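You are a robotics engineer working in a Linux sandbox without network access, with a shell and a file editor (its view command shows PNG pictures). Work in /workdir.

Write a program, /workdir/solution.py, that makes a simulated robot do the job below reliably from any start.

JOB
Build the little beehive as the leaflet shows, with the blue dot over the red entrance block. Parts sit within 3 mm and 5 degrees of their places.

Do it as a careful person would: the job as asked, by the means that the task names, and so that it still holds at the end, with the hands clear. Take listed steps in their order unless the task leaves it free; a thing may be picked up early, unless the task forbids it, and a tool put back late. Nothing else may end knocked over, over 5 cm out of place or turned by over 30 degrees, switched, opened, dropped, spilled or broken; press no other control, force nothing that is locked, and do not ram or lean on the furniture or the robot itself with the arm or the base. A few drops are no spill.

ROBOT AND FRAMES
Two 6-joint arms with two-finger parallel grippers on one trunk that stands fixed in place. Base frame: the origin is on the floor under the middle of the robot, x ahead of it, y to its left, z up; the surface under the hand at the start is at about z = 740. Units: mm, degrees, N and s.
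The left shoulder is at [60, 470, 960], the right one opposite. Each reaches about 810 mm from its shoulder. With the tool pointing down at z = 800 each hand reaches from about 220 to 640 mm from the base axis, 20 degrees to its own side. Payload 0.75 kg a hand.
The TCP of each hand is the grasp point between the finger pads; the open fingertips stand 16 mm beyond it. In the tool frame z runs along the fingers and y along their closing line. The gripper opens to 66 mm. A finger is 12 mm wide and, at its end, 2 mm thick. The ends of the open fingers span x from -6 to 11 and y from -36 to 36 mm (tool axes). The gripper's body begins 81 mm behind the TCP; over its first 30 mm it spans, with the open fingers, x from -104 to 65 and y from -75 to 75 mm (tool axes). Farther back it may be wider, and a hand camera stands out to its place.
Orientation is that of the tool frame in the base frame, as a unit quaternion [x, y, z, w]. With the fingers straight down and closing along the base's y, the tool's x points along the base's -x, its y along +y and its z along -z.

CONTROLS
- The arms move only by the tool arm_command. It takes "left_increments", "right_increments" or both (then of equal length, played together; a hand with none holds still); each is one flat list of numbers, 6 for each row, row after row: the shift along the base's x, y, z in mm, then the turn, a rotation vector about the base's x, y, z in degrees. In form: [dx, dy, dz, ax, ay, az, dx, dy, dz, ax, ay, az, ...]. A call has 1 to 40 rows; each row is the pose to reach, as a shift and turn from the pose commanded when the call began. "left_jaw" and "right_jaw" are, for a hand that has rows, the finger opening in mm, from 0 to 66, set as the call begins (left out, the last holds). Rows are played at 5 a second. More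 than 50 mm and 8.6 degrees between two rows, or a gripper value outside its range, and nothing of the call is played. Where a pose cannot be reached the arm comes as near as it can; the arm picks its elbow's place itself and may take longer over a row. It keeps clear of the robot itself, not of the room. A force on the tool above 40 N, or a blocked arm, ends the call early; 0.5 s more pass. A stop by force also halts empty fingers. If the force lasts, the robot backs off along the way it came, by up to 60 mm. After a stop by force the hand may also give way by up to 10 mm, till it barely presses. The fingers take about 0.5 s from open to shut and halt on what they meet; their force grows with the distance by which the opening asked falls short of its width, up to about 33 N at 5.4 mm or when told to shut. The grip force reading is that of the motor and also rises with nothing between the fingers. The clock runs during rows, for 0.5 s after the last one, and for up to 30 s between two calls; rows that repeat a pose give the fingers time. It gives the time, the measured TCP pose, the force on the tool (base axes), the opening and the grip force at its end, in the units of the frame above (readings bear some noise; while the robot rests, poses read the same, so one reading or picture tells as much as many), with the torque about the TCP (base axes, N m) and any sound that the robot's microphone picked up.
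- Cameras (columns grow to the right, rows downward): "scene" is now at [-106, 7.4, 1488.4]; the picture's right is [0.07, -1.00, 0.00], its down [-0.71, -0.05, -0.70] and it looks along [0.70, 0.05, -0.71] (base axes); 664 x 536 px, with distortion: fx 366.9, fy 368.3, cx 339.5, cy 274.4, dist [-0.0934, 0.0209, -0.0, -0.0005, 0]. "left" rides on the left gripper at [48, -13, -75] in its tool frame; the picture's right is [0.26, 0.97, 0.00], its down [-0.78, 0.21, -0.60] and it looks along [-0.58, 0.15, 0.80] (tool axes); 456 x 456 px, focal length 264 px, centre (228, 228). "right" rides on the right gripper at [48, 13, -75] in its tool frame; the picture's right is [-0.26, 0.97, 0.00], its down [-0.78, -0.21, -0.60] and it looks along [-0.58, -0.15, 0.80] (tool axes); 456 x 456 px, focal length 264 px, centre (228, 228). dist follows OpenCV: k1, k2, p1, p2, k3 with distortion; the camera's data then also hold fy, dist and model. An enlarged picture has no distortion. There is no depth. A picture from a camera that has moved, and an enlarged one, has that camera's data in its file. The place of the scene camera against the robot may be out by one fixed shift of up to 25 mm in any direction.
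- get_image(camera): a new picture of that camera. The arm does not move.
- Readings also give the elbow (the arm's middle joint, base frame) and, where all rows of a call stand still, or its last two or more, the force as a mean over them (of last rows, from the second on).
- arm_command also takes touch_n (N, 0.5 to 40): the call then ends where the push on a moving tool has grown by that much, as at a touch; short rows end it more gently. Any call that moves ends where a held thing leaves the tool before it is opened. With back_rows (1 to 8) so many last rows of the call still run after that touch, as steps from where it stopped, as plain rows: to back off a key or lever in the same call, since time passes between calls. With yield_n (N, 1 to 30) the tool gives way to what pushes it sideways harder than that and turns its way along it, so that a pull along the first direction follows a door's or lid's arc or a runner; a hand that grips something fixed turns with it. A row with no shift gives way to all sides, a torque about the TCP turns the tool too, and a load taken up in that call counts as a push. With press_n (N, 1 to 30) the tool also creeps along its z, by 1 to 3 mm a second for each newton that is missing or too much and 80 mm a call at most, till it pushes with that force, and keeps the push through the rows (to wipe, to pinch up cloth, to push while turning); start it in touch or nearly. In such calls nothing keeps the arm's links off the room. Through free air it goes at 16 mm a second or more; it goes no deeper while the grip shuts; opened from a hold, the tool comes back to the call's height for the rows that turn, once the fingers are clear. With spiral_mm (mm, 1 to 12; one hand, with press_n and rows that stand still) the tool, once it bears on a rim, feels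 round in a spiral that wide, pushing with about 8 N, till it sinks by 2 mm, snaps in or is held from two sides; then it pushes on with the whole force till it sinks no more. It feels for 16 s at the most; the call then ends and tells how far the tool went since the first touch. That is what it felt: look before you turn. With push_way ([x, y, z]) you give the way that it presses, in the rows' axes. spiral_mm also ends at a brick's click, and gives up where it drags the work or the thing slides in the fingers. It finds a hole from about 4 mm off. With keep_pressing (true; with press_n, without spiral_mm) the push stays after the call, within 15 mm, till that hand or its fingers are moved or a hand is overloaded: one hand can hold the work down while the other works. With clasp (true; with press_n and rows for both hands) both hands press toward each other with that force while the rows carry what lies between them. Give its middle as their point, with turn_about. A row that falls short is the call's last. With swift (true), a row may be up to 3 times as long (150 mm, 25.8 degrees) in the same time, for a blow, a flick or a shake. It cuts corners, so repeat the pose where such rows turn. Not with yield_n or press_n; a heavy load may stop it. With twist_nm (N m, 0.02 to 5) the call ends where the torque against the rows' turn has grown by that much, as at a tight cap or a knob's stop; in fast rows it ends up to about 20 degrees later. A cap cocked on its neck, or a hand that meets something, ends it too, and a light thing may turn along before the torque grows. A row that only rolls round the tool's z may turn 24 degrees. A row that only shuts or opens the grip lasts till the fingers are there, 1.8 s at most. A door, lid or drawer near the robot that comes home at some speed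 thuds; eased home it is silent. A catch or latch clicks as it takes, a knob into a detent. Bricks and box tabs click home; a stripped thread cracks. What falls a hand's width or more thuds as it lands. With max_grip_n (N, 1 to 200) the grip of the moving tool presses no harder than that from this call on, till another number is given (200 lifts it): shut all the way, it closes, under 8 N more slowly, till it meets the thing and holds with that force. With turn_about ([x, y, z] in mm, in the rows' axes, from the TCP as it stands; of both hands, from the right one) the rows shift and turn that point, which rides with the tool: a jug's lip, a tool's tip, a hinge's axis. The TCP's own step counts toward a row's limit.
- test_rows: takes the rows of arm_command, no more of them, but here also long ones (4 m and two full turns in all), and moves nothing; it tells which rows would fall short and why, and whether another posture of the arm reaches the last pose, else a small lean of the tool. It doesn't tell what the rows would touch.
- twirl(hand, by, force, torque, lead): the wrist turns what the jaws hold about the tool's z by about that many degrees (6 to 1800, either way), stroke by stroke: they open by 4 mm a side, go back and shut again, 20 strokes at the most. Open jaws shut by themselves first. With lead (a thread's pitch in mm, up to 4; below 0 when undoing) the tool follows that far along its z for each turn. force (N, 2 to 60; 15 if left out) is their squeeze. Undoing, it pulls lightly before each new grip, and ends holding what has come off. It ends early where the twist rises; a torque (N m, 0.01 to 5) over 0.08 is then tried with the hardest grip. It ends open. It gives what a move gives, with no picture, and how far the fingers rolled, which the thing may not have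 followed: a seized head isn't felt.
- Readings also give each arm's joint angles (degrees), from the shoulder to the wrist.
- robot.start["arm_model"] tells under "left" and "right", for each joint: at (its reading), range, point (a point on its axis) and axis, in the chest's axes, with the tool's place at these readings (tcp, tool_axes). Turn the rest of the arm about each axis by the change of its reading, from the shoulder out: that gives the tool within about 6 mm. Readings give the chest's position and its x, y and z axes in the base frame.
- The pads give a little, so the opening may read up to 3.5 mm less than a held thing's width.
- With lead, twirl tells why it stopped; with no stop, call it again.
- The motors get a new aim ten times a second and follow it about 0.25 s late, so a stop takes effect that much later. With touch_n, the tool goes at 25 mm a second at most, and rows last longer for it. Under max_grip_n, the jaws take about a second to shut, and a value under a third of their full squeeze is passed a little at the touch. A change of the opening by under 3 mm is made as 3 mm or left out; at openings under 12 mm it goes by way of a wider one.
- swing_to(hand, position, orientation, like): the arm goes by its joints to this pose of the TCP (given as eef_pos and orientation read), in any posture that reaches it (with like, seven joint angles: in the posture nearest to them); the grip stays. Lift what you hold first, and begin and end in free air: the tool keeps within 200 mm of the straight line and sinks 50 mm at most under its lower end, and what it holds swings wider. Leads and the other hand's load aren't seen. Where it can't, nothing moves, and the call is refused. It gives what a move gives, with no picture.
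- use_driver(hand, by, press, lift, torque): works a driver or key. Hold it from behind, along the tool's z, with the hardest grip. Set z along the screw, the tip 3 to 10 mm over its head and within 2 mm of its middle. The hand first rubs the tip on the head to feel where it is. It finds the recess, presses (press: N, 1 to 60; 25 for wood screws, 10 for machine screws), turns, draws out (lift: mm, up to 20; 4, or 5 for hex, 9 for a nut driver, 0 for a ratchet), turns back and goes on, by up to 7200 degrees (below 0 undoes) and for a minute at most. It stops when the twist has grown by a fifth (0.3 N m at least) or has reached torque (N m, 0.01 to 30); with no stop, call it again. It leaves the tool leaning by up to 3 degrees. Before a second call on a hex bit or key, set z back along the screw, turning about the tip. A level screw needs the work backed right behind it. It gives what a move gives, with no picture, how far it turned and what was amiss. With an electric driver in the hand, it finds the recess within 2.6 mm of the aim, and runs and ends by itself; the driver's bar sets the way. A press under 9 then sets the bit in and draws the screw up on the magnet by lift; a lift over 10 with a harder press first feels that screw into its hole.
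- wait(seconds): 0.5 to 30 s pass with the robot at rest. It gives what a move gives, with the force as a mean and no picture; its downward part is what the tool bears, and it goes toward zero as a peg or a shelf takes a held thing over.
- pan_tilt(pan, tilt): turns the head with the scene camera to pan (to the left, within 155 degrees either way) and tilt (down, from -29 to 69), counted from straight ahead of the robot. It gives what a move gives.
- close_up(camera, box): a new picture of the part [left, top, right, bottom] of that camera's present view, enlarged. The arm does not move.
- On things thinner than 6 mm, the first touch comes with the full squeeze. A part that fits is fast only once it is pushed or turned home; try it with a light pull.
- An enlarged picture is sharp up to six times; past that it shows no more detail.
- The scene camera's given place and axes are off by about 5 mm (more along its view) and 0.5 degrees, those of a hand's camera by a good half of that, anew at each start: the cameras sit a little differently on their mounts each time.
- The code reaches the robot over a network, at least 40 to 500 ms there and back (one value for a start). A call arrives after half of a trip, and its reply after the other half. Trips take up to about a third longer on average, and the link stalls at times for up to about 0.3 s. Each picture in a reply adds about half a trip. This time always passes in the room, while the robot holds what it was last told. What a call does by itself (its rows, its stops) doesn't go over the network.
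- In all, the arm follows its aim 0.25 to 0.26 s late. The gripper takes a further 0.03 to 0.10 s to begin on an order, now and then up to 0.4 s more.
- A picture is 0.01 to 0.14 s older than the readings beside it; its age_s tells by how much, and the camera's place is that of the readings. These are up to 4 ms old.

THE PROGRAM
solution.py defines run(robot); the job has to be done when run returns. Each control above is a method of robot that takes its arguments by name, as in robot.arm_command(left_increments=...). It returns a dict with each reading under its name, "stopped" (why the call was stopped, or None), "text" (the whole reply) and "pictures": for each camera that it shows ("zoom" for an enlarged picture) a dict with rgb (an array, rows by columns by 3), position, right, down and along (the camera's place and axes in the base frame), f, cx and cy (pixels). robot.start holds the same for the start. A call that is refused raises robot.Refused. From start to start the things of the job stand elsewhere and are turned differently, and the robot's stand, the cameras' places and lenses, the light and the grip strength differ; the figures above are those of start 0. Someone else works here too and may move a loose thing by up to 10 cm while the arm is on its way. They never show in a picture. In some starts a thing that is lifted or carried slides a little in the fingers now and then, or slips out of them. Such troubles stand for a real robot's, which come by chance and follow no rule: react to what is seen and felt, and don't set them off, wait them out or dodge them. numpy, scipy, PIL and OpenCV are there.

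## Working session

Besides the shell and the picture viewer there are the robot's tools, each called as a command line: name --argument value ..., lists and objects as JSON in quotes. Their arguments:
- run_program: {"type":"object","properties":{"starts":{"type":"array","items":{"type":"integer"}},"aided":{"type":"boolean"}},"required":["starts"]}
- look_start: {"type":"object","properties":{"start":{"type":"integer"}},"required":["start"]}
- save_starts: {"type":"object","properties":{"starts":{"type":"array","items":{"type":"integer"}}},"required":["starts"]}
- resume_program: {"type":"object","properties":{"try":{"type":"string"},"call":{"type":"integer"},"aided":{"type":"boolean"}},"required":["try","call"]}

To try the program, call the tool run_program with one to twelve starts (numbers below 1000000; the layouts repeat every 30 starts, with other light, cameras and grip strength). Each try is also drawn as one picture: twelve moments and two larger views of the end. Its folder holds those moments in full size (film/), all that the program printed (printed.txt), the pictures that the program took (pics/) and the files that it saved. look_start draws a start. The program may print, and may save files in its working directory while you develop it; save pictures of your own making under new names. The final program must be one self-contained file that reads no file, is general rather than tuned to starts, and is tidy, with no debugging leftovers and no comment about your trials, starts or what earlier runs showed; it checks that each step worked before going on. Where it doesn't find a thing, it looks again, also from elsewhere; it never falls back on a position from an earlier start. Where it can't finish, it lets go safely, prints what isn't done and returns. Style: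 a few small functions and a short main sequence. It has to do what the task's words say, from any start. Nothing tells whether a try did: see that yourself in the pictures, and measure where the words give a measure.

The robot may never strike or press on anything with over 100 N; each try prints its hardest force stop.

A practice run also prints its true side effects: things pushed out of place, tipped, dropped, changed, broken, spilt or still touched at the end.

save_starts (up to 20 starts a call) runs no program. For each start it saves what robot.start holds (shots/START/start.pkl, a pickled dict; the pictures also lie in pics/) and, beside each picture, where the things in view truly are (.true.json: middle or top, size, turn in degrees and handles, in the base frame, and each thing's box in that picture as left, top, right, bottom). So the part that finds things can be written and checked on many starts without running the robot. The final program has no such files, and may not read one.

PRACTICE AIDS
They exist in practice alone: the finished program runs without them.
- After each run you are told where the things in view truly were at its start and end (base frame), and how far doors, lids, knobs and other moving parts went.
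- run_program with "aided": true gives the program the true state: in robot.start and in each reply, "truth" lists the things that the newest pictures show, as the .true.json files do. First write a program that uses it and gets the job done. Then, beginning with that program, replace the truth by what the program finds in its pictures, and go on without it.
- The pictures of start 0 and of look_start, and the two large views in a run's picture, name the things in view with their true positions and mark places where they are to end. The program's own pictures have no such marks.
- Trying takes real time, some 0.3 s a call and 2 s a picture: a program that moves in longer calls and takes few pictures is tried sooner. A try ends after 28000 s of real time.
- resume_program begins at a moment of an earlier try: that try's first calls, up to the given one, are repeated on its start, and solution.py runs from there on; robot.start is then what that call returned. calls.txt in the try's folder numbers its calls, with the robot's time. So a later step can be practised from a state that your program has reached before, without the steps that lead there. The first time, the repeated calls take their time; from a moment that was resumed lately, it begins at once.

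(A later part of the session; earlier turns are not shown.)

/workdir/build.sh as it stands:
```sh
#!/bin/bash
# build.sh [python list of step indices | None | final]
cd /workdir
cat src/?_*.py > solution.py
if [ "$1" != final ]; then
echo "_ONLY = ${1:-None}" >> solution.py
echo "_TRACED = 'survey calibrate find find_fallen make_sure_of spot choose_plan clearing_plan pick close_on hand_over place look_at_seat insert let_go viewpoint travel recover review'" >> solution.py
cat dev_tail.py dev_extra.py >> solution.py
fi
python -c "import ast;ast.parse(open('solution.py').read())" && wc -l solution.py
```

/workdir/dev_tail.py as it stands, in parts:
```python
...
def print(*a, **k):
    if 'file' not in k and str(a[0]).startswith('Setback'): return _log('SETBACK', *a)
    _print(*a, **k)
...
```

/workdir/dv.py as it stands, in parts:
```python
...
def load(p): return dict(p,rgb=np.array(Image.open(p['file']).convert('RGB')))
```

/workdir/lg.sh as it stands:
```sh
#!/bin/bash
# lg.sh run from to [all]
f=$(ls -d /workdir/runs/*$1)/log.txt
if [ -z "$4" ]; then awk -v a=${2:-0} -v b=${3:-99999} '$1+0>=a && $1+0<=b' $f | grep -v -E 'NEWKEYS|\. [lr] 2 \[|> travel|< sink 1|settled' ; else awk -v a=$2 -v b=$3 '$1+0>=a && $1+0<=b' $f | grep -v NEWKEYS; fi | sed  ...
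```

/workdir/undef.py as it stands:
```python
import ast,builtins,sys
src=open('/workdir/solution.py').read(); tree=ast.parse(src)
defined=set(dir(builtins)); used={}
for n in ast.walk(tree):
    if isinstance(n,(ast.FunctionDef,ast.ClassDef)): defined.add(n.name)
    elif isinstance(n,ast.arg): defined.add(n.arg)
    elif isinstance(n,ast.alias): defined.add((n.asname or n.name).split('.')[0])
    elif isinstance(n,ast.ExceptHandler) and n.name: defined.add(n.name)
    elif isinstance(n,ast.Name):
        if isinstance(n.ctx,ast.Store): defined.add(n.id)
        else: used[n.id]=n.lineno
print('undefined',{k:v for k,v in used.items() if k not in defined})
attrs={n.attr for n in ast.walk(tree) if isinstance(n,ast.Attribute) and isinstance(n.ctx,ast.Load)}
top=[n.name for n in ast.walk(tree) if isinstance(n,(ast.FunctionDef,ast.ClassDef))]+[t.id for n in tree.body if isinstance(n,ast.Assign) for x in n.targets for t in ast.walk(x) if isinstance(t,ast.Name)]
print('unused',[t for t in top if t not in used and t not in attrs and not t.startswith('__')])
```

run_program --starts '[175,186,187,188,189,190,191,192,193,194,195,196]' --aided true

```text
start 175: the program ran to its end; ended at 1791 s after 803 calls; force stops 0; side effects: none; picture: runs/030_start175/film.png
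truly, at the start (base frame, mm): hive floor middle [506.0, 74.0, 766.0], turned -97.0 degrees; entrance block middle [363.0, 96.0, 748.0], turned -96.0 degrees; hive box middle [675.0, 398.0, 795.0], turned -98.0 degrees; queen screen middle [519.0, -294.0, 813.0], turned -97.0 degrees; bee feeder middle [347.0, -363.0, 797.0], turned -78.0 degrees; comb frame middle [545.0, -92.0, 803.0], turned -97.0 degrees; comb frame middle [540.0, -132.0, 803.0], turned -97.0 degrees; comb frame middle [535.0, -171.0, 803.0], turned -97.0 degrees; comb frame middle [530.0, -211.0, 803.0], turned -97.0 degrees; comb frame middle [525.0, -251.0, 803.0], turned -97.0 degrees; cover board middle [379.0, -156.0, 754.0], turned -96.0 degrees; hive roof middle [454.0, 353.0, 778.0], turned 80.0 degrees; comb rack middle [532.0, -191.0, 755.0], turned -97.0 degrees; beehive leaflet middle [745.0, 9.0, 873.0], turned -95.0 degrees
truly, at the end (base frame, mm): hive floor middle [505.0, 72.0, 766.0], turned -98.0 degrees; entrance block middle [459.0, 78.0, 772.0], turned -98.0 degrees; hive box middle [516.0, 70.0, 835.0], turned -98.0 degrees; comb frame middle [526.0, 148.0, 837.0], turned 82.0 degrees; comb frame middle [512.0, 38.0, 837.0], turned 82.0 degrees; cover board middle [516.0, 70.0, 899.0], turned -97.0 degrees; hive roof middle [516.0, 70.0, 913.0], turned 82.0 degrees
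The hive is built.
calls 803 time 1790.8 cpu 392

start 186: the program ran to its end; ended at 1458 s after 646 calls; force stops 0; side effects: none; picture: runs/030_start186/film.png
truly, at the start (base frame, mm): hive floor middle [391.0, 134.0, 766.0], turned -154.0 degrees; entrance block middle [639.0, 177.0, 748.0], turned -56.0 degrees; hive box middle [599.0, 447.0, 795.0], turned -81.0 degrees; queen screen middle [559.0, -237.0, 813.0], turned -84.0 degrees; bee feeder middle [531.0, -382.0, 797.0], turned 106.0 degrees; comb frame middle [537.0, -34.0, 803.0], turned -84.0 degrees; comb frame middle [541.0, -74.0, 803.0], turned -84.0 degrees; comb frame middle [545.0, -114.0, 803.0], turned -84.0 degrees; comb frame middle [550.0, -154.0, 803.0], turned -84.0 degrees; comb frame middle [554.0, -193.0, 803.0], turned -84.0 degrees; cover board middle [355.0, -154.0, 754.0], turned -98.0 degrees; hive roof middle [387.0, 463.0, 778.0], turned -74.0 degrees; comb rack middle [548.0, -134.0, 755.0], turned -84.0 degrees
truly, at the end (base frame, mm): hive floor middle [393.0, 132.0, 766.0], turned -154.0 degrees; entrance block middle [372.0, 174.0, 772.0], turned 26.0 degrees; hive box middle [397.0, 123.0, 835.0], turned -154.0 degrees; cover board middle [398.0, 122.0, 899.0], turned -154.0 degrees; hive roof middle [398.0, 122.0, 913.0], turned -154.0 degrees
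The hive is built.
calls 646 time 1458.0 cpu 336

start 187: the program ran to its end; ended at 1250 s after 585 calls; force stops 0; side effects: none; picture: runs/030_start187/film.png
truly, at the start (base frame, mm): hive floor middle [440.0, 42.0, 766.0], turned -99.0 degrees; entrance block middle [277.0, 102.0, 748.0], turned -24.0 degrees; hive box middle [570.0, 286.0, 795.0], turned -96.0 degrees; queen screen middle [465.0, -326.0, 813.0], turned -97.0 degrees; bee feeder middle [322.0, -422.0, 797.0], turned 95.0 degrees; comb frame middle [490.0, -124.0, 803.0], turned -97.0 degrees; comb frame middle [485.0, -164.0, 803.0], turned -97.0 degrees; comb frame middle [480.0, -203.0, 803.0], turned -97.0 degrees; comb frame middle [475.0, -243.0, 803.0], turned -97.0 degrees; comb frame middle [470.0, -283.0, 803.0], turned -97.0 degrees; cover board middle [320.0, -195.0, 754.0], turned -90.0 degrees; hive roof middle [376.0, 366.0, 778.0], turned 76.0 degrees; comb rack middle [478.0, -223.0, 755.0], turned -97.0 degrees; beehive leaflet middle [737.0, -34.0, 873.0], turned -98.0 degrees
truly, at the end (base frame, mm): hive floor middle [440.0, 42.0, 766.0], turned -99.0 degrees; entrance block middle [394.0, 50.0, 772.0], turned 81.0 degrees; hive box middle [451.0, 42.0, 835.0], turned -99.0 degrees; comb frame middle [464.0, 120.0, 837.0], turned 82.0 degrees; comb frame middle [459.0, 93.0, 837.0], turned 82.0 degrees; cover board middle [452.0, 42.0, 899.0], turned 81.0 degrees; hive roof middle [453.0, 42.0, 913.0], turned -98.0 degrees
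The hive is built.
calls 585 time 1250.2 cpu 300

start 188: the program ran to its end; ended at 1819 s after 656 calls; force stops 0; side effects: none; picture: runs/030_start188/film.png
truly, at the start (base frame, mm): hive floor middle [447.0, 111.0, 766.0], turned -83.0 degrees; entrance block middle [286.0, 30.0, 748.0], turned -73.0 degrees; hive box middle [499.0, 400.0, 795.0], turned -83.0 degrees; queen screen middle [583.0, -273.0, 813.0], turned -68.0 degrees; bee feeder middle [560.0, -393.0, 797.0], turned 85.0 degrees; comb frame middle [508.0, -84.0, 803.0], turned -68.0 degrees; comb frame middle [523.0, -121.0, 803.0], turned -68.0 degrees; comb frame middle [538.0, -158.0, 803.0], turned -68.0 degrees; comb frame middle [552.0, -195.0, 803.0], turned -68.0 degrees; comb frame middle [567.0, -232.0, 803.0], turned -68.0 degrees; cover board middle [366.0, -195.0, 754.0], turned -77.0 degrees; hive roof middle [323.0, 365.0, 778.0], turned -79.0 degrees; comb rack middle [545.0, -177.0, 755.0], turned -68.0 degrees; beehive leaflet middle [736.0, 112.0, 873.0], turned -83.0 degrees
truly, at the end (base frame, mm): hive floor middle [447.0, 110.0, 766.0], turned -83.0 degrees; entrance block middle [400.0, 104.0, 772.0], turned 97.0 degrees; hive box middle [457.0, 111.0, 835.0], turned -83.0 degrees; comb frame middle [462.0, 79.0, 837.0], turned 97.0 degrees; comb frame middle [451.0, 162.0, 837.0], turned 97.0 degrees; cover board middle [457.0, 110.0, 899.0], turned -83.0 degrees; hive roof middle [457.0, 110.0, 913.0], turned 97.0 degrees
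The hive is built.
calls 656 time 1819.1 cpu 297

start 189: the program ran to its end; ended at 1408 s after 572 calls; force stops 0; side effects: none; picture: runs/030_start189/film.png
truly, at the start (base frame, mm): hive floor middle [452.0, 141.0, 766.0], turned -179.0 degrees; entrance block middle [253.0, 49.0, 748.0], turned 67.0 degrees; hive box middle [578.0, 440.0, 795.0], turned 167.0 degrees; queen screen middle [437.0, -233.0, 813.0], turned -85.0 degrees; bee feeder middle [279.0, -370.0, 797.0], turned 91.0 degrees; comb frame middle [418.0, -30.0, 803.0], turned -85.0 degrees; comb frame middle [422.0, -70.0, 803.0], turned -85.0 degrees; comb frame middle [425.0, -110.0, 803.0], turned -85.0 degrees; comb frame middle [429.0, -150.0, 803.0], turned -85.0 degrees; comb frame middle [433.0, -190.0, 803.0], turned -85.0 degrees; cover board middle [257.0, -120.0, 754.0], turned -92.0 degrees; hive roof middle [327.0, 411.0, 778.0], turned -101.0 degrees; comb rack middle [427.0, -130.0, 755.0], turned -85.0 degrees; beehive leaflet middle [731.0, 71.0, 873.0], turned -90.0 degrees
truly, at the end (base frame, mm): hive floor middle [453.0, 140.0, 766.0], turned -179.0 degrees; hive box middle [454.0, 129.0, 835.0], turned -179.0 degrees; comb frame middle [533.0, 131.0, 837.0], turned -179.0 degrees; comb frame middle [422.0, 130.0, 837.0], turned 1.0 degrees; cover board middle [454.0, 129.0, 899.0], turned 1.0 degrees; hive roof middle [454.0, 130.0, 913.0], turned -179.0 degrees
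The hive is built.
calls 572 time 1407.5 cpu 301

start 190: the program ran to its end; ended at 1298 s after 510 calls; force stops 0; side effects: none; picture: runs/030_start190/film.png
truly, at the start (base frame, mm): hive floor middle [412.0, 44.0, 766.0], turned 78.0 degrees; entrance block middle [265.0, 12.0, 748.0], turned 58.0 degrees; hive box middle [588.0, 410.0, 795.0], turned 162.0 degrees; queen screen middle [555.0, -331.0, 813.0], turned -93.0 degrees; bee feeder middle [618.0, -442.0, 797.0], turned -4.0 degrees; comb frame middle [567.0, -127.0, 803.0], turned -93.0 degrees; comb frame middle [564.0, -167.0, 803.0], turned -93.0 degrees; comb frame middle [562.0, -207.0, 803.0], turned -93.0 degrees; comb frame middle [560.0, -247.0, 803.0], turned -93.0 degrees; comb frame middle [557.0, -287.0, 803.0], turned -93.0 degrees; cover board middle [354.0, -256.0, 754.0], turned -93.0 degrees; hive roof middle [353.0, 331.0, 778.0], turned -92.0 degrees; comb rack middle [561.0, -227.0, 755.0], turned -93.0 degrees; beehive leaflet middle [767.0, 42.0, 873.0], turned -91.0 degrees
truly, at the end (base frame, mm): hive floor middle [412.0, 44.0, 766.0], turned 78.0 degrees; entrance block middle [458.0, 34.0, 772.0], turned 78.0 degrees; hive box middle [402.0, 47.0, 835.0], turned 78.0 degrees; comb frame middle [391.0, -3.0, 837.0], turned -102.0 degrees; cover board middle [402.0, 47.0, 899.0], turned 78.0 degrees; hive roof middle [402.0, 47.0, 913.0], turned 78.0 degrees
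The hive is built.
calls 510 time 1297.6 cpu 274

start 191: the program ran to its end; ended at 1544 s after 661 calls; force stops 0; side effects: none; picture: runs/030_start191/film.png
truly, at the start (base frame, mm): hive floor middle [483.0, 154.0, 766.0], turned 2.0 degrees; entrance block middle [306.0, 245.0, 748.0], turned 43.0 degrees; hive box middle [526.0, 436.0, 795.0], turned -89.0 degrees; queen screen middle [489.0, -178.0, 813.0], turned -93.0 degrees; bee feeder middle [619.0, -249.0, 797.0], turned -62.0 degrees; comb frame middle [500.0, 25.0, 803.0], turned -93.0 degrees; comb frame middle [498.0, -15.0, 803.0], turned -93.0 degrees; comb frame middle [496.0, -55.0, 803.0], turned -93.0 degrees; comb frame middle [493.0, -95.0, 803.0], turned -93.0 degrees; comb frame middle [491.0, -135.0, 803.0], turned -93.0 degrees; cover board middle [334.0, -97.0, 754.0], turned -91.0 degrees; hive roof middle [340.0, 436.0, 778.0], turned -86.0 degrees; comb rack middle [494.0, -75.0, 755.0], turned -93.0 degrees
truly, at the end (base frame, mm): hive floor middle [483.0, 154.0, 766.0], turned 2.0 degrees; entrance block middle [484.0, 107.0, 772.0], turned -179.0 degrees; hive box middle [483.0, 164.0, 835.0], turned 2.0 degrees; queen screen middle [534.0, 166.0, 825.0], turned 2.0 degrees; bee feeder middle [558.0, 166.0, 821.0], turned 2.0 degrees; comb frame middle [404.0, 162.0, 837.0], turned -179.0 degrees; comb frame middle [516.0, 165.0, 837.0], turned -178.0 degrees; cover board middle [484.0, 165.0, 899.0], turned 1.0 degrees; hive roof middle [482.0, 165.0, 913.0], turned -179.0 degrees
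The hive is built.
calls 661 time 1543.8 cpu 339

start 192: the program ran to its end; ended at 1229 s after 537 calls; force stops 0; side effects: none; picture: runs/030_start192/film.png
truly, at the start (base frame, mm): hive floor middle [386.0, 87.0, 766.0], turned -85.0 degrees; entrance block middle [563.0, 147.0, 748.0], turned -72.0 degrees; hive box middle [493.0, 389.0, 795.0], turned -80.0 degrees; queen screen middle [479.0, -269.0, 813.0], turned -87.0 degrees; bee feeder middle [436.0, -428.0, 797.0], turned 103.0 degrees; comb frame middle [467.0, -65.0, 803.0], turned -87.0 degrees; comb frame middle [469.0, -105.0, 803.0], turned -87.0 degrees; comb frame middle [472.0, -145.0, 803.0], turned -87.0 degrees; comb frame middle [474.0, -185.0, 803.0], turned -87.0 degrees; comb frame middle [477.0, -225.0, 803.0], turned -87.0 degrees; cover board middle [312.0, -172.0, 754.0], turned -90.0 degrees; hive roof middle [298.0, 385.0, 778.0], turned -94.0 degrees; comb rack middle [473.0, -165.0, 755.0], turned -87.0 degrees; beehive leaflet middle [741.0, 45.0, 873.0], turned -87.0 degrees
truly, at the end (base frame, mm): hive floor middle [386.0, 86.0, 766.0], turned -85.0 degrees; entrance block middle [340.0, 83.0, 772.0], turned -85.0 degrees; hive box middle [398.0, 88.0, 835.0], turned -85.0 degrees; comb frame middle [400.0, 57.0, 837.0], turned -84.0 degrees; comb frame middle [390.0, 167.0, 837.0], turned 95.0 degrees; comb frame middle [393.0, 139.0, 837.0], turned 95.0 degrees; cover board middle [397.0, 89.0, 899.0], turned 95.0 degrees; hive roof middle [399.0, 88.0, 913.0], turned 95.0 degrees
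The hive is built.
calls 537 time 1228.8 cpu 293

start 193: the program ran to its end; ended at 1215 s after 563 calls; force stops 0; side effects: none; picture: runs/030_start193/film.png
truly, at the start (base frame, mm): hive floor middle [462.0, 234.0, 766.0], turned -100.0 degrees; entrance block middle [299.0, 305.0, 748.0], turned 93.0 degrees; hive box middle [552.0, 524.0, 795.0], turned -96.0 degrees; queen screen middle [441.0, -133.0, 813.0], turned -99.0 degrees; bee feeder middle [535.0, -239.0, 797.0], turned -124.0 degrees; comb frame middle [473.0, 69.0, 803.0], turned -99.0 degrees; comb frame middle [466.0, 29.0, 803.0], turned -99.0 degrees; comb frame middle [460.0, -11.0, 803.0], turned -99.0 degrees; comb frame middle [454.0, -50.0, 803.0], turned -99.0 degrees; comb frame middle [448.0, -90.0, 803.0], turned -99.0 degrees; cover board middle [272.0, -18.0, 754.0], turned -104.0 degrees; hive roof middle [376.0, 581.0, 778.0], turned 84.0 degrees; comb rack middle [457.0, -30.0, 755.0], turned -99.0 degrees; beehive leaflet middle [728.0, 155.0, 873.0], turned -83.0 degrees
truly, at the end (base frame, mm): hive floor middle [462.0, 234.0, 766.0], turned -100.0 degrees; entrance block middle [415.0, 243.0, 772.0], turned -100.0 degrees; hive box middle [473.0, 233.0, 835.0], turned -100.0 degrees; comb frame middle [487.0, 312.0, 837.0], turned -101.0 degrees; comb frame middle [467.0, 201.0, 837.0], turned -100.0 degrees; comb frame middle [482.0, 284.0, 837.0], turned -101.0 degrees; comb frame middle [472.0, 228.0, 837.0], turned -101.0 degrees; cover board middle [473.0, 232.0, 899.0], turned -100.0 degrees; hive roof middle [472.0, 233.0, 913.0], turned 80.0 degrees
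The hive is built.
calls 563 time 1214.6 cpu 279

start 194: the program ran to its end; ended at 1413 s after 601 calls; force stops 0; side effects: none; picture: runs/030_start194/film.png
truly, at the start (base frame, mm): hive floor middle [371.0, 113.0, 766.0], turned -95.0 degrees; entrance block middle [535.0, 205.0, 748.0], turned -27.0 degrees; hive box middle [513.0, 372.0, 795.0], turned -96.0 degrees; queen screen middle [465.0, -301.0, 813.0], turned -88.0 degrees; bee feeder middle [318.0, -346.0, 797.0], turned 12.0 degrees; comb frame middle [456.0, -97.0, 803.0], turned -88.0 degrees; comb frame middle [458.0, -137.0, 803.0], turned -88.0 degrees; comb frame middle [460.0, -177.0, 803.0], turned -88.0 degrees; comb frame middle [461.0, -217.0, 803.0], turned -88.0 degrees; comb frame middle [463.0, -257.0, 803.0], turned -88.0 degrees; cover board middle [300.0, -150.0, 754.0], turned -98.0 degrees; hive roof middle [332.0, 421.0, 778.0], turned -92.0 degrees; comb rack middle [461.0, -197.0, 755.0], turned -88.0 degrees
truly, at the end (base frame, mm): hive floor middle [371.0, 113.0, 766.0], turned -95.0 degrees; entrance block middle [324.0, 117.0, 772.0], turned -95.0 degrees; hive box middle [382.0, 111.0, 835.0], turned -95.0 degrees; comb frame middle [389.0, 191.0, 837.0], turned 85.0 degrees; comb frame middle [379.0, 80.0, 837.0], turned -94.0 degrees; comb frame middle [387.0, 163.0, 837.0], turned 85.0 degrees; cover board middle [382.0, 112.0, 899.0], turned -95.0 degrees; hive roof middle [382.0, 112.0, 913.0], turned 86.0 degrees
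The hive is built.
calls 601 time 1413.0 cpu 310

start 195: the program ran to its end; ended at 1392 s after 598 calls; force stops 0; side effects: none; picture: runs/030_start195/film.png
truly, at the start (base frame, mm): hive floor middle [379.0, 179.0, 766.0], turned 170.0 degrees; hive box middle [477.0, 443.0, 795.0], turned -87.0 degrees; queen screen middle [541.0, -223.0, 813.0], turned -84.0 degrees; bee feeder middle [265.0, -182.0, 797.0], turned -178.0 degrees; comb frame middle [519.0, -20.0, 803.0], turned -84.0 degrees; comb frame middle [523.0, -60.0, 803.0], turned -84.0 degrees; comb frame middle [527.0, -100.0, 803.0], turned -84.0 degrees; comb frame middle [532.0, -139.0, 803.0], turned -84.0 degrees; comb frame middle [536.0, -179.0, 803.0], turned -84.0 degrees; cover board middle [377.0, -93.0, 754.0], turned -89.0 degrees; hive roof middle [290.0, 471.0, 778.0], turned 84.0 degrees; comb rack middle [529.0, -119.0, 755.0], turned -84.0 degrees; beehive leaflet middle [712.0, 241.0, 873.0], turned -90.0 degrees
truly, at the end (base frame, mm): hive floor middle [379.0, 179.0, 766.0], turned 170.0 degrees; hive box middle [377.0, 169.0, 835.0], turned 170.0 degrees; comb frame middle [457.0, 154.0, 837.0], turned -10.0 degrees; comb frame middle [346.0, 175.0, 837.0], turned -10.0 degrees; comb frame middle [428.0, 159.0, 837.0], turned -10.0 degrees; cover board middle [377.0, 169.0, 899.0], turned -10.0 degrees; hive roof middle [377.0, 168.0, 913.0], turned 169.0 degrees
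The hive is built.
calls 598 time 1391.6 cpu 321

start 196: the program ran to its end; ended at 1041 s after 467 calls; force stops 0; side effects: none; picture: runs/030_start196/film.png
truly, at the start (base frame, mm): hive floor middle [413.0, 16.0, 766.0], turned -178.0 degrees; entrance block middle [338.0, 161.0, 748.0], turned -31.0 degrees; hive box middle [493.0, 388.0, 795.0], turned -82.0 degrees; queen screen middle [525.0, -328.0, 813.0], turned -71.0 degrees; bee feeder middle [509.0, -470.0, 797.0], turned -21.0 degrees; comb frame middle [457.0, -136.0, 803.0], turned -71.0 degrees; comb frame middle [470.0, -173.0, 803.0], turned -71.0 degrees; comb frame middle [484.0, -211.0, 803.0], turned -71.0 degrees; comb frame middle [497.0, -249.0, 803.0], turned -71.0 degrees; comb frame middle [510.0, -287.0, 803.0], turned -71.0 degrees; cover board middle [298.0, -232.0, 754.0], turned -87.0 degrees; hive roof middle [312.0, 333.0, 778.0], turned -87.0 degrees; comb rack middle [490.0, -230.0, 755.0], turned -71.0 degrees
truly, at the end (base frame, mm): hive floor middle [414.0, 16.0, 766.0], turned -178.0 degrees; entrance block middle [411.0, 62.0, 772.0], turned -178.0 degrees; hive box middle [414.0, 6.0, 835.0], turned -178.0 degrees; comb frame middle [495.0, 8.0, 837.0], turned 2.0 degrees; comb frame middle [383.0, 5.0, 837.0], turned 2.0 degrees; cover board middle [415.0, 6.0, 899.0], turned -178.0 degrees; hive roof middle [415.0, 5.0, 913.0], turned -178.0 degrees
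The hive is built.
calls 467 time 1040.9 cpu 257
```

```bash
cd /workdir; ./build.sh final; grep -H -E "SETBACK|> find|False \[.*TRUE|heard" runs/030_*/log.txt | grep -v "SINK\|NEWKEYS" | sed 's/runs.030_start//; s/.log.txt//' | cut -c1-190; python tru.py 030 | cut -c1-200
```

```text
1939 solution.py
175: 313   626 SETBACK Setback: the right arm: stopped in row 8 (right hand): the held thing left the tool; the commanded pose is now the measured one.
175: 321   648  > find feeder
175: 321   648   > find_fallen feeder
186: 357   821 SETBACK Setback: the right arm: stopped in row 10 (right hand): the held thing left the tool; the commanded pose is now the measured one.
186: 367   847  > find frame
186: 367   847   > find_fallen frame
187: 491  1052 SETBACK Setback: the board is not where it was.
187: 497  1065  > find board
191: 108   304  > find board
191: 427   997 SETBACK Setback: the right arm: stopped in row 6 (right hand): the held thing left the tool; the commanded pose is now the measured one.
191: 437  1024  > find frame
191: 437  1024   > find_fallen frame
195:  32   152  > find block
030_start175 bl:0.8/0 bo:0.0/1 bo:0.8/0 fe:1.6/1 fr0:1.7/0 fr1:1.3/0 fr2:0.8/0 fr3:0.6/0 fr4:0.6/0 ro:0.0/0 sc:0.7/0
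030_start186 bl:0.5/0 bo:1.4/0 bo:0.7/0 fe:1.3/0 fr0:1.5/0 fr1:0.8/0 fr2:0.7/0 fr3:2.3/0 fr4:1.2/0 ro:1.4/0 sc:1.5/0
030_start187 bl:0.8/0 bo:1.0/0 bo:1.8/0 fe:0.9/0 fr0:1.1/1 fr1:0.4/1 fr2:1.4/0 fr3:1.0/1 fr4:1.2/0 ro:2.0/1 sc:1.1/0
030_start188 bl:0.4/0 bo:1.0/0 bo:0.5/0 fe:0.9/0 fr0:1.6/0 fr1:0.7/0 fr2:1.2/0 fr3:1.2/0 fr4:1.1/0 ro:1.0/0 sc:0.6/1
030_start189 bl:0.8/0 bo:0.0/0 bo:1.0/0 fe:0.6/0 fr0:1.2/0 fr1:1.1/1 fr2:0.6/1 fr3:0.1/0 fr4:1.6/0 ro:1.0/0 sc:1.0/0
030_start190 bl:0.2/0 bo:0.0/0 bo:0.9/0 fe:1.2/0 fr0:0.7/0 fr1:0.9/0 fr2:1.1/1 fr3:0.9/0 fr4:0.5/0 ro:0.0/0 sc:1.2/0
030_start191 bl:0.6/1 bo:1.4/1 bo:0.6/0 fe:0.8/0 fr0:1.2/1 fr1:1.3/0 fr2:1.0/0 fr3:1.0/1 fr4:1.0/0 ro:1.4/1 sc:1.2/0
030_start192 bl:1.4/0 bo:1.4/0 bo:1.9/0 fe:1.3/0 fr0:1.2/0 fr1:0.9/0 fr2:0.9/0 fr3:1.0/1 fr4:1.2/1 ro:1.0/0 sc:0.6/1
030_start193 bl:1.1/0 bo:1.0/0 bo:1.1/0 fe:1.1/0 fr0:0.2/1 fr1:0.2/1 fr2:1.2/0 fr3:1.1/1 fr4:0.7/0 ro:1.0/0 sc:0.6/0
030_start194 bl:0.2/0 bo:1.0/0 bo:1.2/0 fe:2.3/0 fr0:0.3/0 fr1:0.5/0 fr2:1.3/0 fr3:0.3/0 fr4:0.9/1 ro:1.0/1 sc:1.0/1
030_start195 bl:0.9/0 bo:0.0/0 bo:0.4/0 fe:1.7/0 fr0:1.6/0 fr1:1.0/0 fr2:1.0/0 fr3:0.3/0 fr4:0.7/0 ro:1.0/1 sc:0.9/1
030_start196 bl:1.7/0 bo:1.0/0 bo:0.6/0 fe:0.8/0 fr0:1.3/0 fr1:0.2/0 fr2:0.2/0 fr3:1.0/0 fr4:1.0/0 ro:1.4/0 sc:1.1/0
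block 12 [-0.2  0.1  0. ] [0.7 0.5 0. ]
board 12 [-0.1  0.2  0. ] [0.7 0.6 0. ]
box 12 [-0.   0.1  0. ] [0.8 0.7 0. ]
feeder 12 [-0.4  0.2  0. ] [1.  0.8 0. ]
frame0 12 [0.3 0.2 0. ] [0.9 0.8 0. ]
frame1 12 [0.4 0.1 0. ] [0.4 0.7 0. ]
frame2 12 [0.5 0.1 0. ] [0.4 0.8 0. ]
frame3 12 [0.1 0.1 0. ] [0.9 0.6 0. ]
frame4 12 [-0.2 -0.   0. ] [0.6 0.8 0. ]
roof 12 [-0.2  0.4  0. ] [0.6 0.9 0. ]
screen 12 [-0.2  0.1 -0.5] [0.6 0.6 0. ]
```

```bash
cd /workdir; grep -E "board" runs/030_start191/log.txt | head -8 | cut -c1-200; python - <<'E'
import pickle
r=pickle.load(open('/workdir/runs/030_start191/rec.pkl','rb')); last=None
for n,(name,kw,x) in enumerate(r[:125]):
    if isinstance(x,dict) and x.get('pictures') and x.get('truth'):
        t=x['truth']; t=t['things'] if isinstance(t,dict) else t
        for b in t:
            if 'board' in b['name']:
                if b['centre']!=last: print('call',n,b['centre'],'last seen unmoved at',globals().get('seen'))
                last=b['centre']; seen=n
E
./lg.sh 030_start191 66 108 | cut -c1-130 | head -30
```

```text
  11     5  > spot scene board
  11     5   = best_fit board 0.85 [0.85] [349.3 -85.  740. ] [ 0.   0.  89.7] d [ -31.9   -3.7    0.    -0.    -0.  -174.3] TRUE d=[-15.3 -12.   -0. ] yaw -91.0 tilt 0 z [740.0, 768.0]
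  12     5   = best_fit board 0.86 [0.86] [348.6 -84.7 740. ] [ 0.   0.  89.7] d [ 0.3  0.7  0.   0.   0.  -0. ] TRUE d=[-14.6 -12.3  -0. ] yaw -91.0 tilt 0 z [740.0, 768.0]
 108   304  > find board
 113   326   > spot scene board 0.50
 113   326    = best_fit board 0.86 [0.86] [ 319. -178.  740.] [ 0.   0.  90.2] d [46.  -3.   0.  -0.   0.  -5.8] TRUE d=[-16. -12.  -0.] yaw -90.0 tilt 0 z [740.0, 768.0]
 114   326    = best_fit board 0.86 [0.86] [ 318.4 -178.   740. ] [ 0.   0.  90.3] d [0.1 0.6 0.  0.  0.  0.1] TRUE d=[-15.4 -12.   -0. ] yaw -90.0 tilt 0 z [740.0, 768.0]
 570  1357 > choose_plan board
call 0 [334.0, -97.0, 754.0] last seen unmoved at None
call 91 [303.0, -190.0, 754.0] last seen unmoved at 78
 67 215 = track floor 0.72 [0.78, 0.72, 0.66] [495.2 178.6 740.2] [-0. 0.1 1.9] d [-0.1 0. -0. -0. -0. -0.] TRUE d=[-12.7 -14.1 -6
 67 215 = track block 0.74 [0.73, 0.72, 0.0] [496.9 120.4 763.6] [-0.9 -0.1 1.7] d [0. -0. -0. -0.2 -0.1 -0.] TRUE d=[-12.9 -13.5 
 67 215 SEATED block True [-0.3 -0.6 -0.4 -0.9 -0.2 -0.2] TRUE d=[-12.9 -13.5 0.6] yaw -179.0 tilt 0 z [764.0, 779.0]
 67 215 > review
 68 215 > choose_plan box
 68 215 < choose_plan P(0.3 V(left 0.2 G(7.2,S0,[4. 61.4 95.],tilt 10,side 0)) V(left 0.1 G(7.2,S0,[4. 61.4 95.],tilt 10,side 0)) 
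 68 215 > pick box V(left 0.2 G(7.2,S0,[4. 61.4 95.],tilt 10,side 0))
 68 215 > close_on left box G(7.2,S0,[4. 61.4 95.],tilt 10,side 0) 25.20
 69 227 . l 40 [94. 184.6 56.6 -18.1 11.9 145.5] at [560.4, 285.2, 898.6] F [-5.8, 1.4, 0.9] op 32.9 0.0 
 70 234 . l 34 [24.8 162.5 -4.2 -8.6 18.1 121.5] at [584.7, 446.3, 894.4] F [-8.8, -0.4, 0.4] op 32.9 0.0 
 71 236 . l 3 [2.6 -1.8 7.7 0.1 -1.2 -0.4] {'left_jaw': 25.2} at [586.9, 446.8, 895.7] F [2.0, 0.0, -0.3] op 25.0 0.0 
 74 236 = track box 0.78 [0.75, 0.8] [537.5 450.6 740.1] [0. 0.1 -88.8] d [0. -0. 0. -0. -0. -0.] TRUE d=[-11.3 -14.5 -0.1] yaw -8
 75 239 . l 7 [1.6 -6.1 -35.1 -0.3 0.4 0.2] at [590.1, 442.8, 869.6] F [1.5, 0.7, 3.0] op 25.0 0.1 
 78 240 = track box 0.78 [0.75, 0.8] [537.5 450.6 740.] [0. 0.1 -88.8] d [-0. 0. -0. 0. 0. -0.] TRUE d=[-11.3 -14.5 -0.] yaw -89.0
 79 243 . l 6 [1.9 -7.5 -21.5 0.2 -0.3 -0.1] at [589.3, 439.2, 845.9] F [0.4, 0.1, 3.8] op 25.0 0.0 
 84 248 . l 3 [0.3 -0.1 -4.8 -0.1 0.5 -0.1] {'left_jaw': 0.0} at [588.1, 439.1, 844.4] F [-10.8, -0.7, -0.9] op 6.7 28.7 
 85 250 . l 6 [1.6 0.5 31. 0.1 -1. -0.] at [588.5, 439.5, 861.0] F [-1.4, -1.1, -8.5] op 6.7 28.8 
 86 251 . l 3 [-3.1 -0.4 0.1 -0.1 0.1 0.3] at [588.3, 439.8, 864.0] F [14.6, 0.0, -6.2] op 6.7 29.1 
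 86 251 > place box V(left 0.1 G(7.2,S0,[4. 61.4 95.],tilt 10,side 0))
 86 251 > viewpoint right
 87 263 . l 40 [-128.5 -85.2 139.6 6.7 -10.3 -153.7] at [461.2, 354.5, 1021.4] F [-7.1, 1.7, -4.8] op 6.7 28.9 
 88 270 . l 34 [14.1 -130.3 -102.3 5.2 -7.4 -114.8] at [476.4, 225.7, 919.7] F [2.0, 0.2, 0.3] op 6.7 28.9 
 89 280 . r 40 [112. -119.2 -73.5 75.4 39. -134.1] at [302.1, -94.1, 848.1] F [0.7, 2.4, -5.0] op 66.0 0.0 
 90 288 . r 37 [204.8 -52.2 144.8 30.9 69.9 -111.1] at [509.1, -138.1, 1005.3] F [1.1, 2.3, 2.0] op 66.0 0.1 
 90 288 > insert left
 90 288 > look_at_seat left 2.00
 93 288 = track floor 0.69 [0.72, 0.67, 0.67] [495.3 178.7 740.3] [-0. 0.1 2.] d [0.1 0.1 0. 0. -0. 0.] TRUE d=[-12.8 -14.2 -6.1] 
 93 288 = track box 0.76 [0.67, 0.81, 0.74] [493.6 180.1 814.5] [1.1 0.2 1.9] d [0.3 1.6 -1. 1.1 -0.1 -0.1] TRUE d=[-12.8 -13.8 -0
 96 293 . l 6 [-2.4 1.7 -33.7 1.2 1.7 0.2] at [478.0, 227.0, 903.7] F [1.9, -0.6, 1.1] op 6.7 28.8 
 96 293 > look_at_seat left 1.00
```

```bash
cd /workdir; : > dev_extra.py; ./build.sh final; python undef.py; awk 'length>130' solution.py | wc -l; grep -nE "truth|_log|pickle|open\(|import time|import os" solution.py; cp solution.py old/final_d.py; rm -rf old/src31; cp -r src old/src31
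```

```text
1939 solution.py
undefined {}
unused ['run']
0
```

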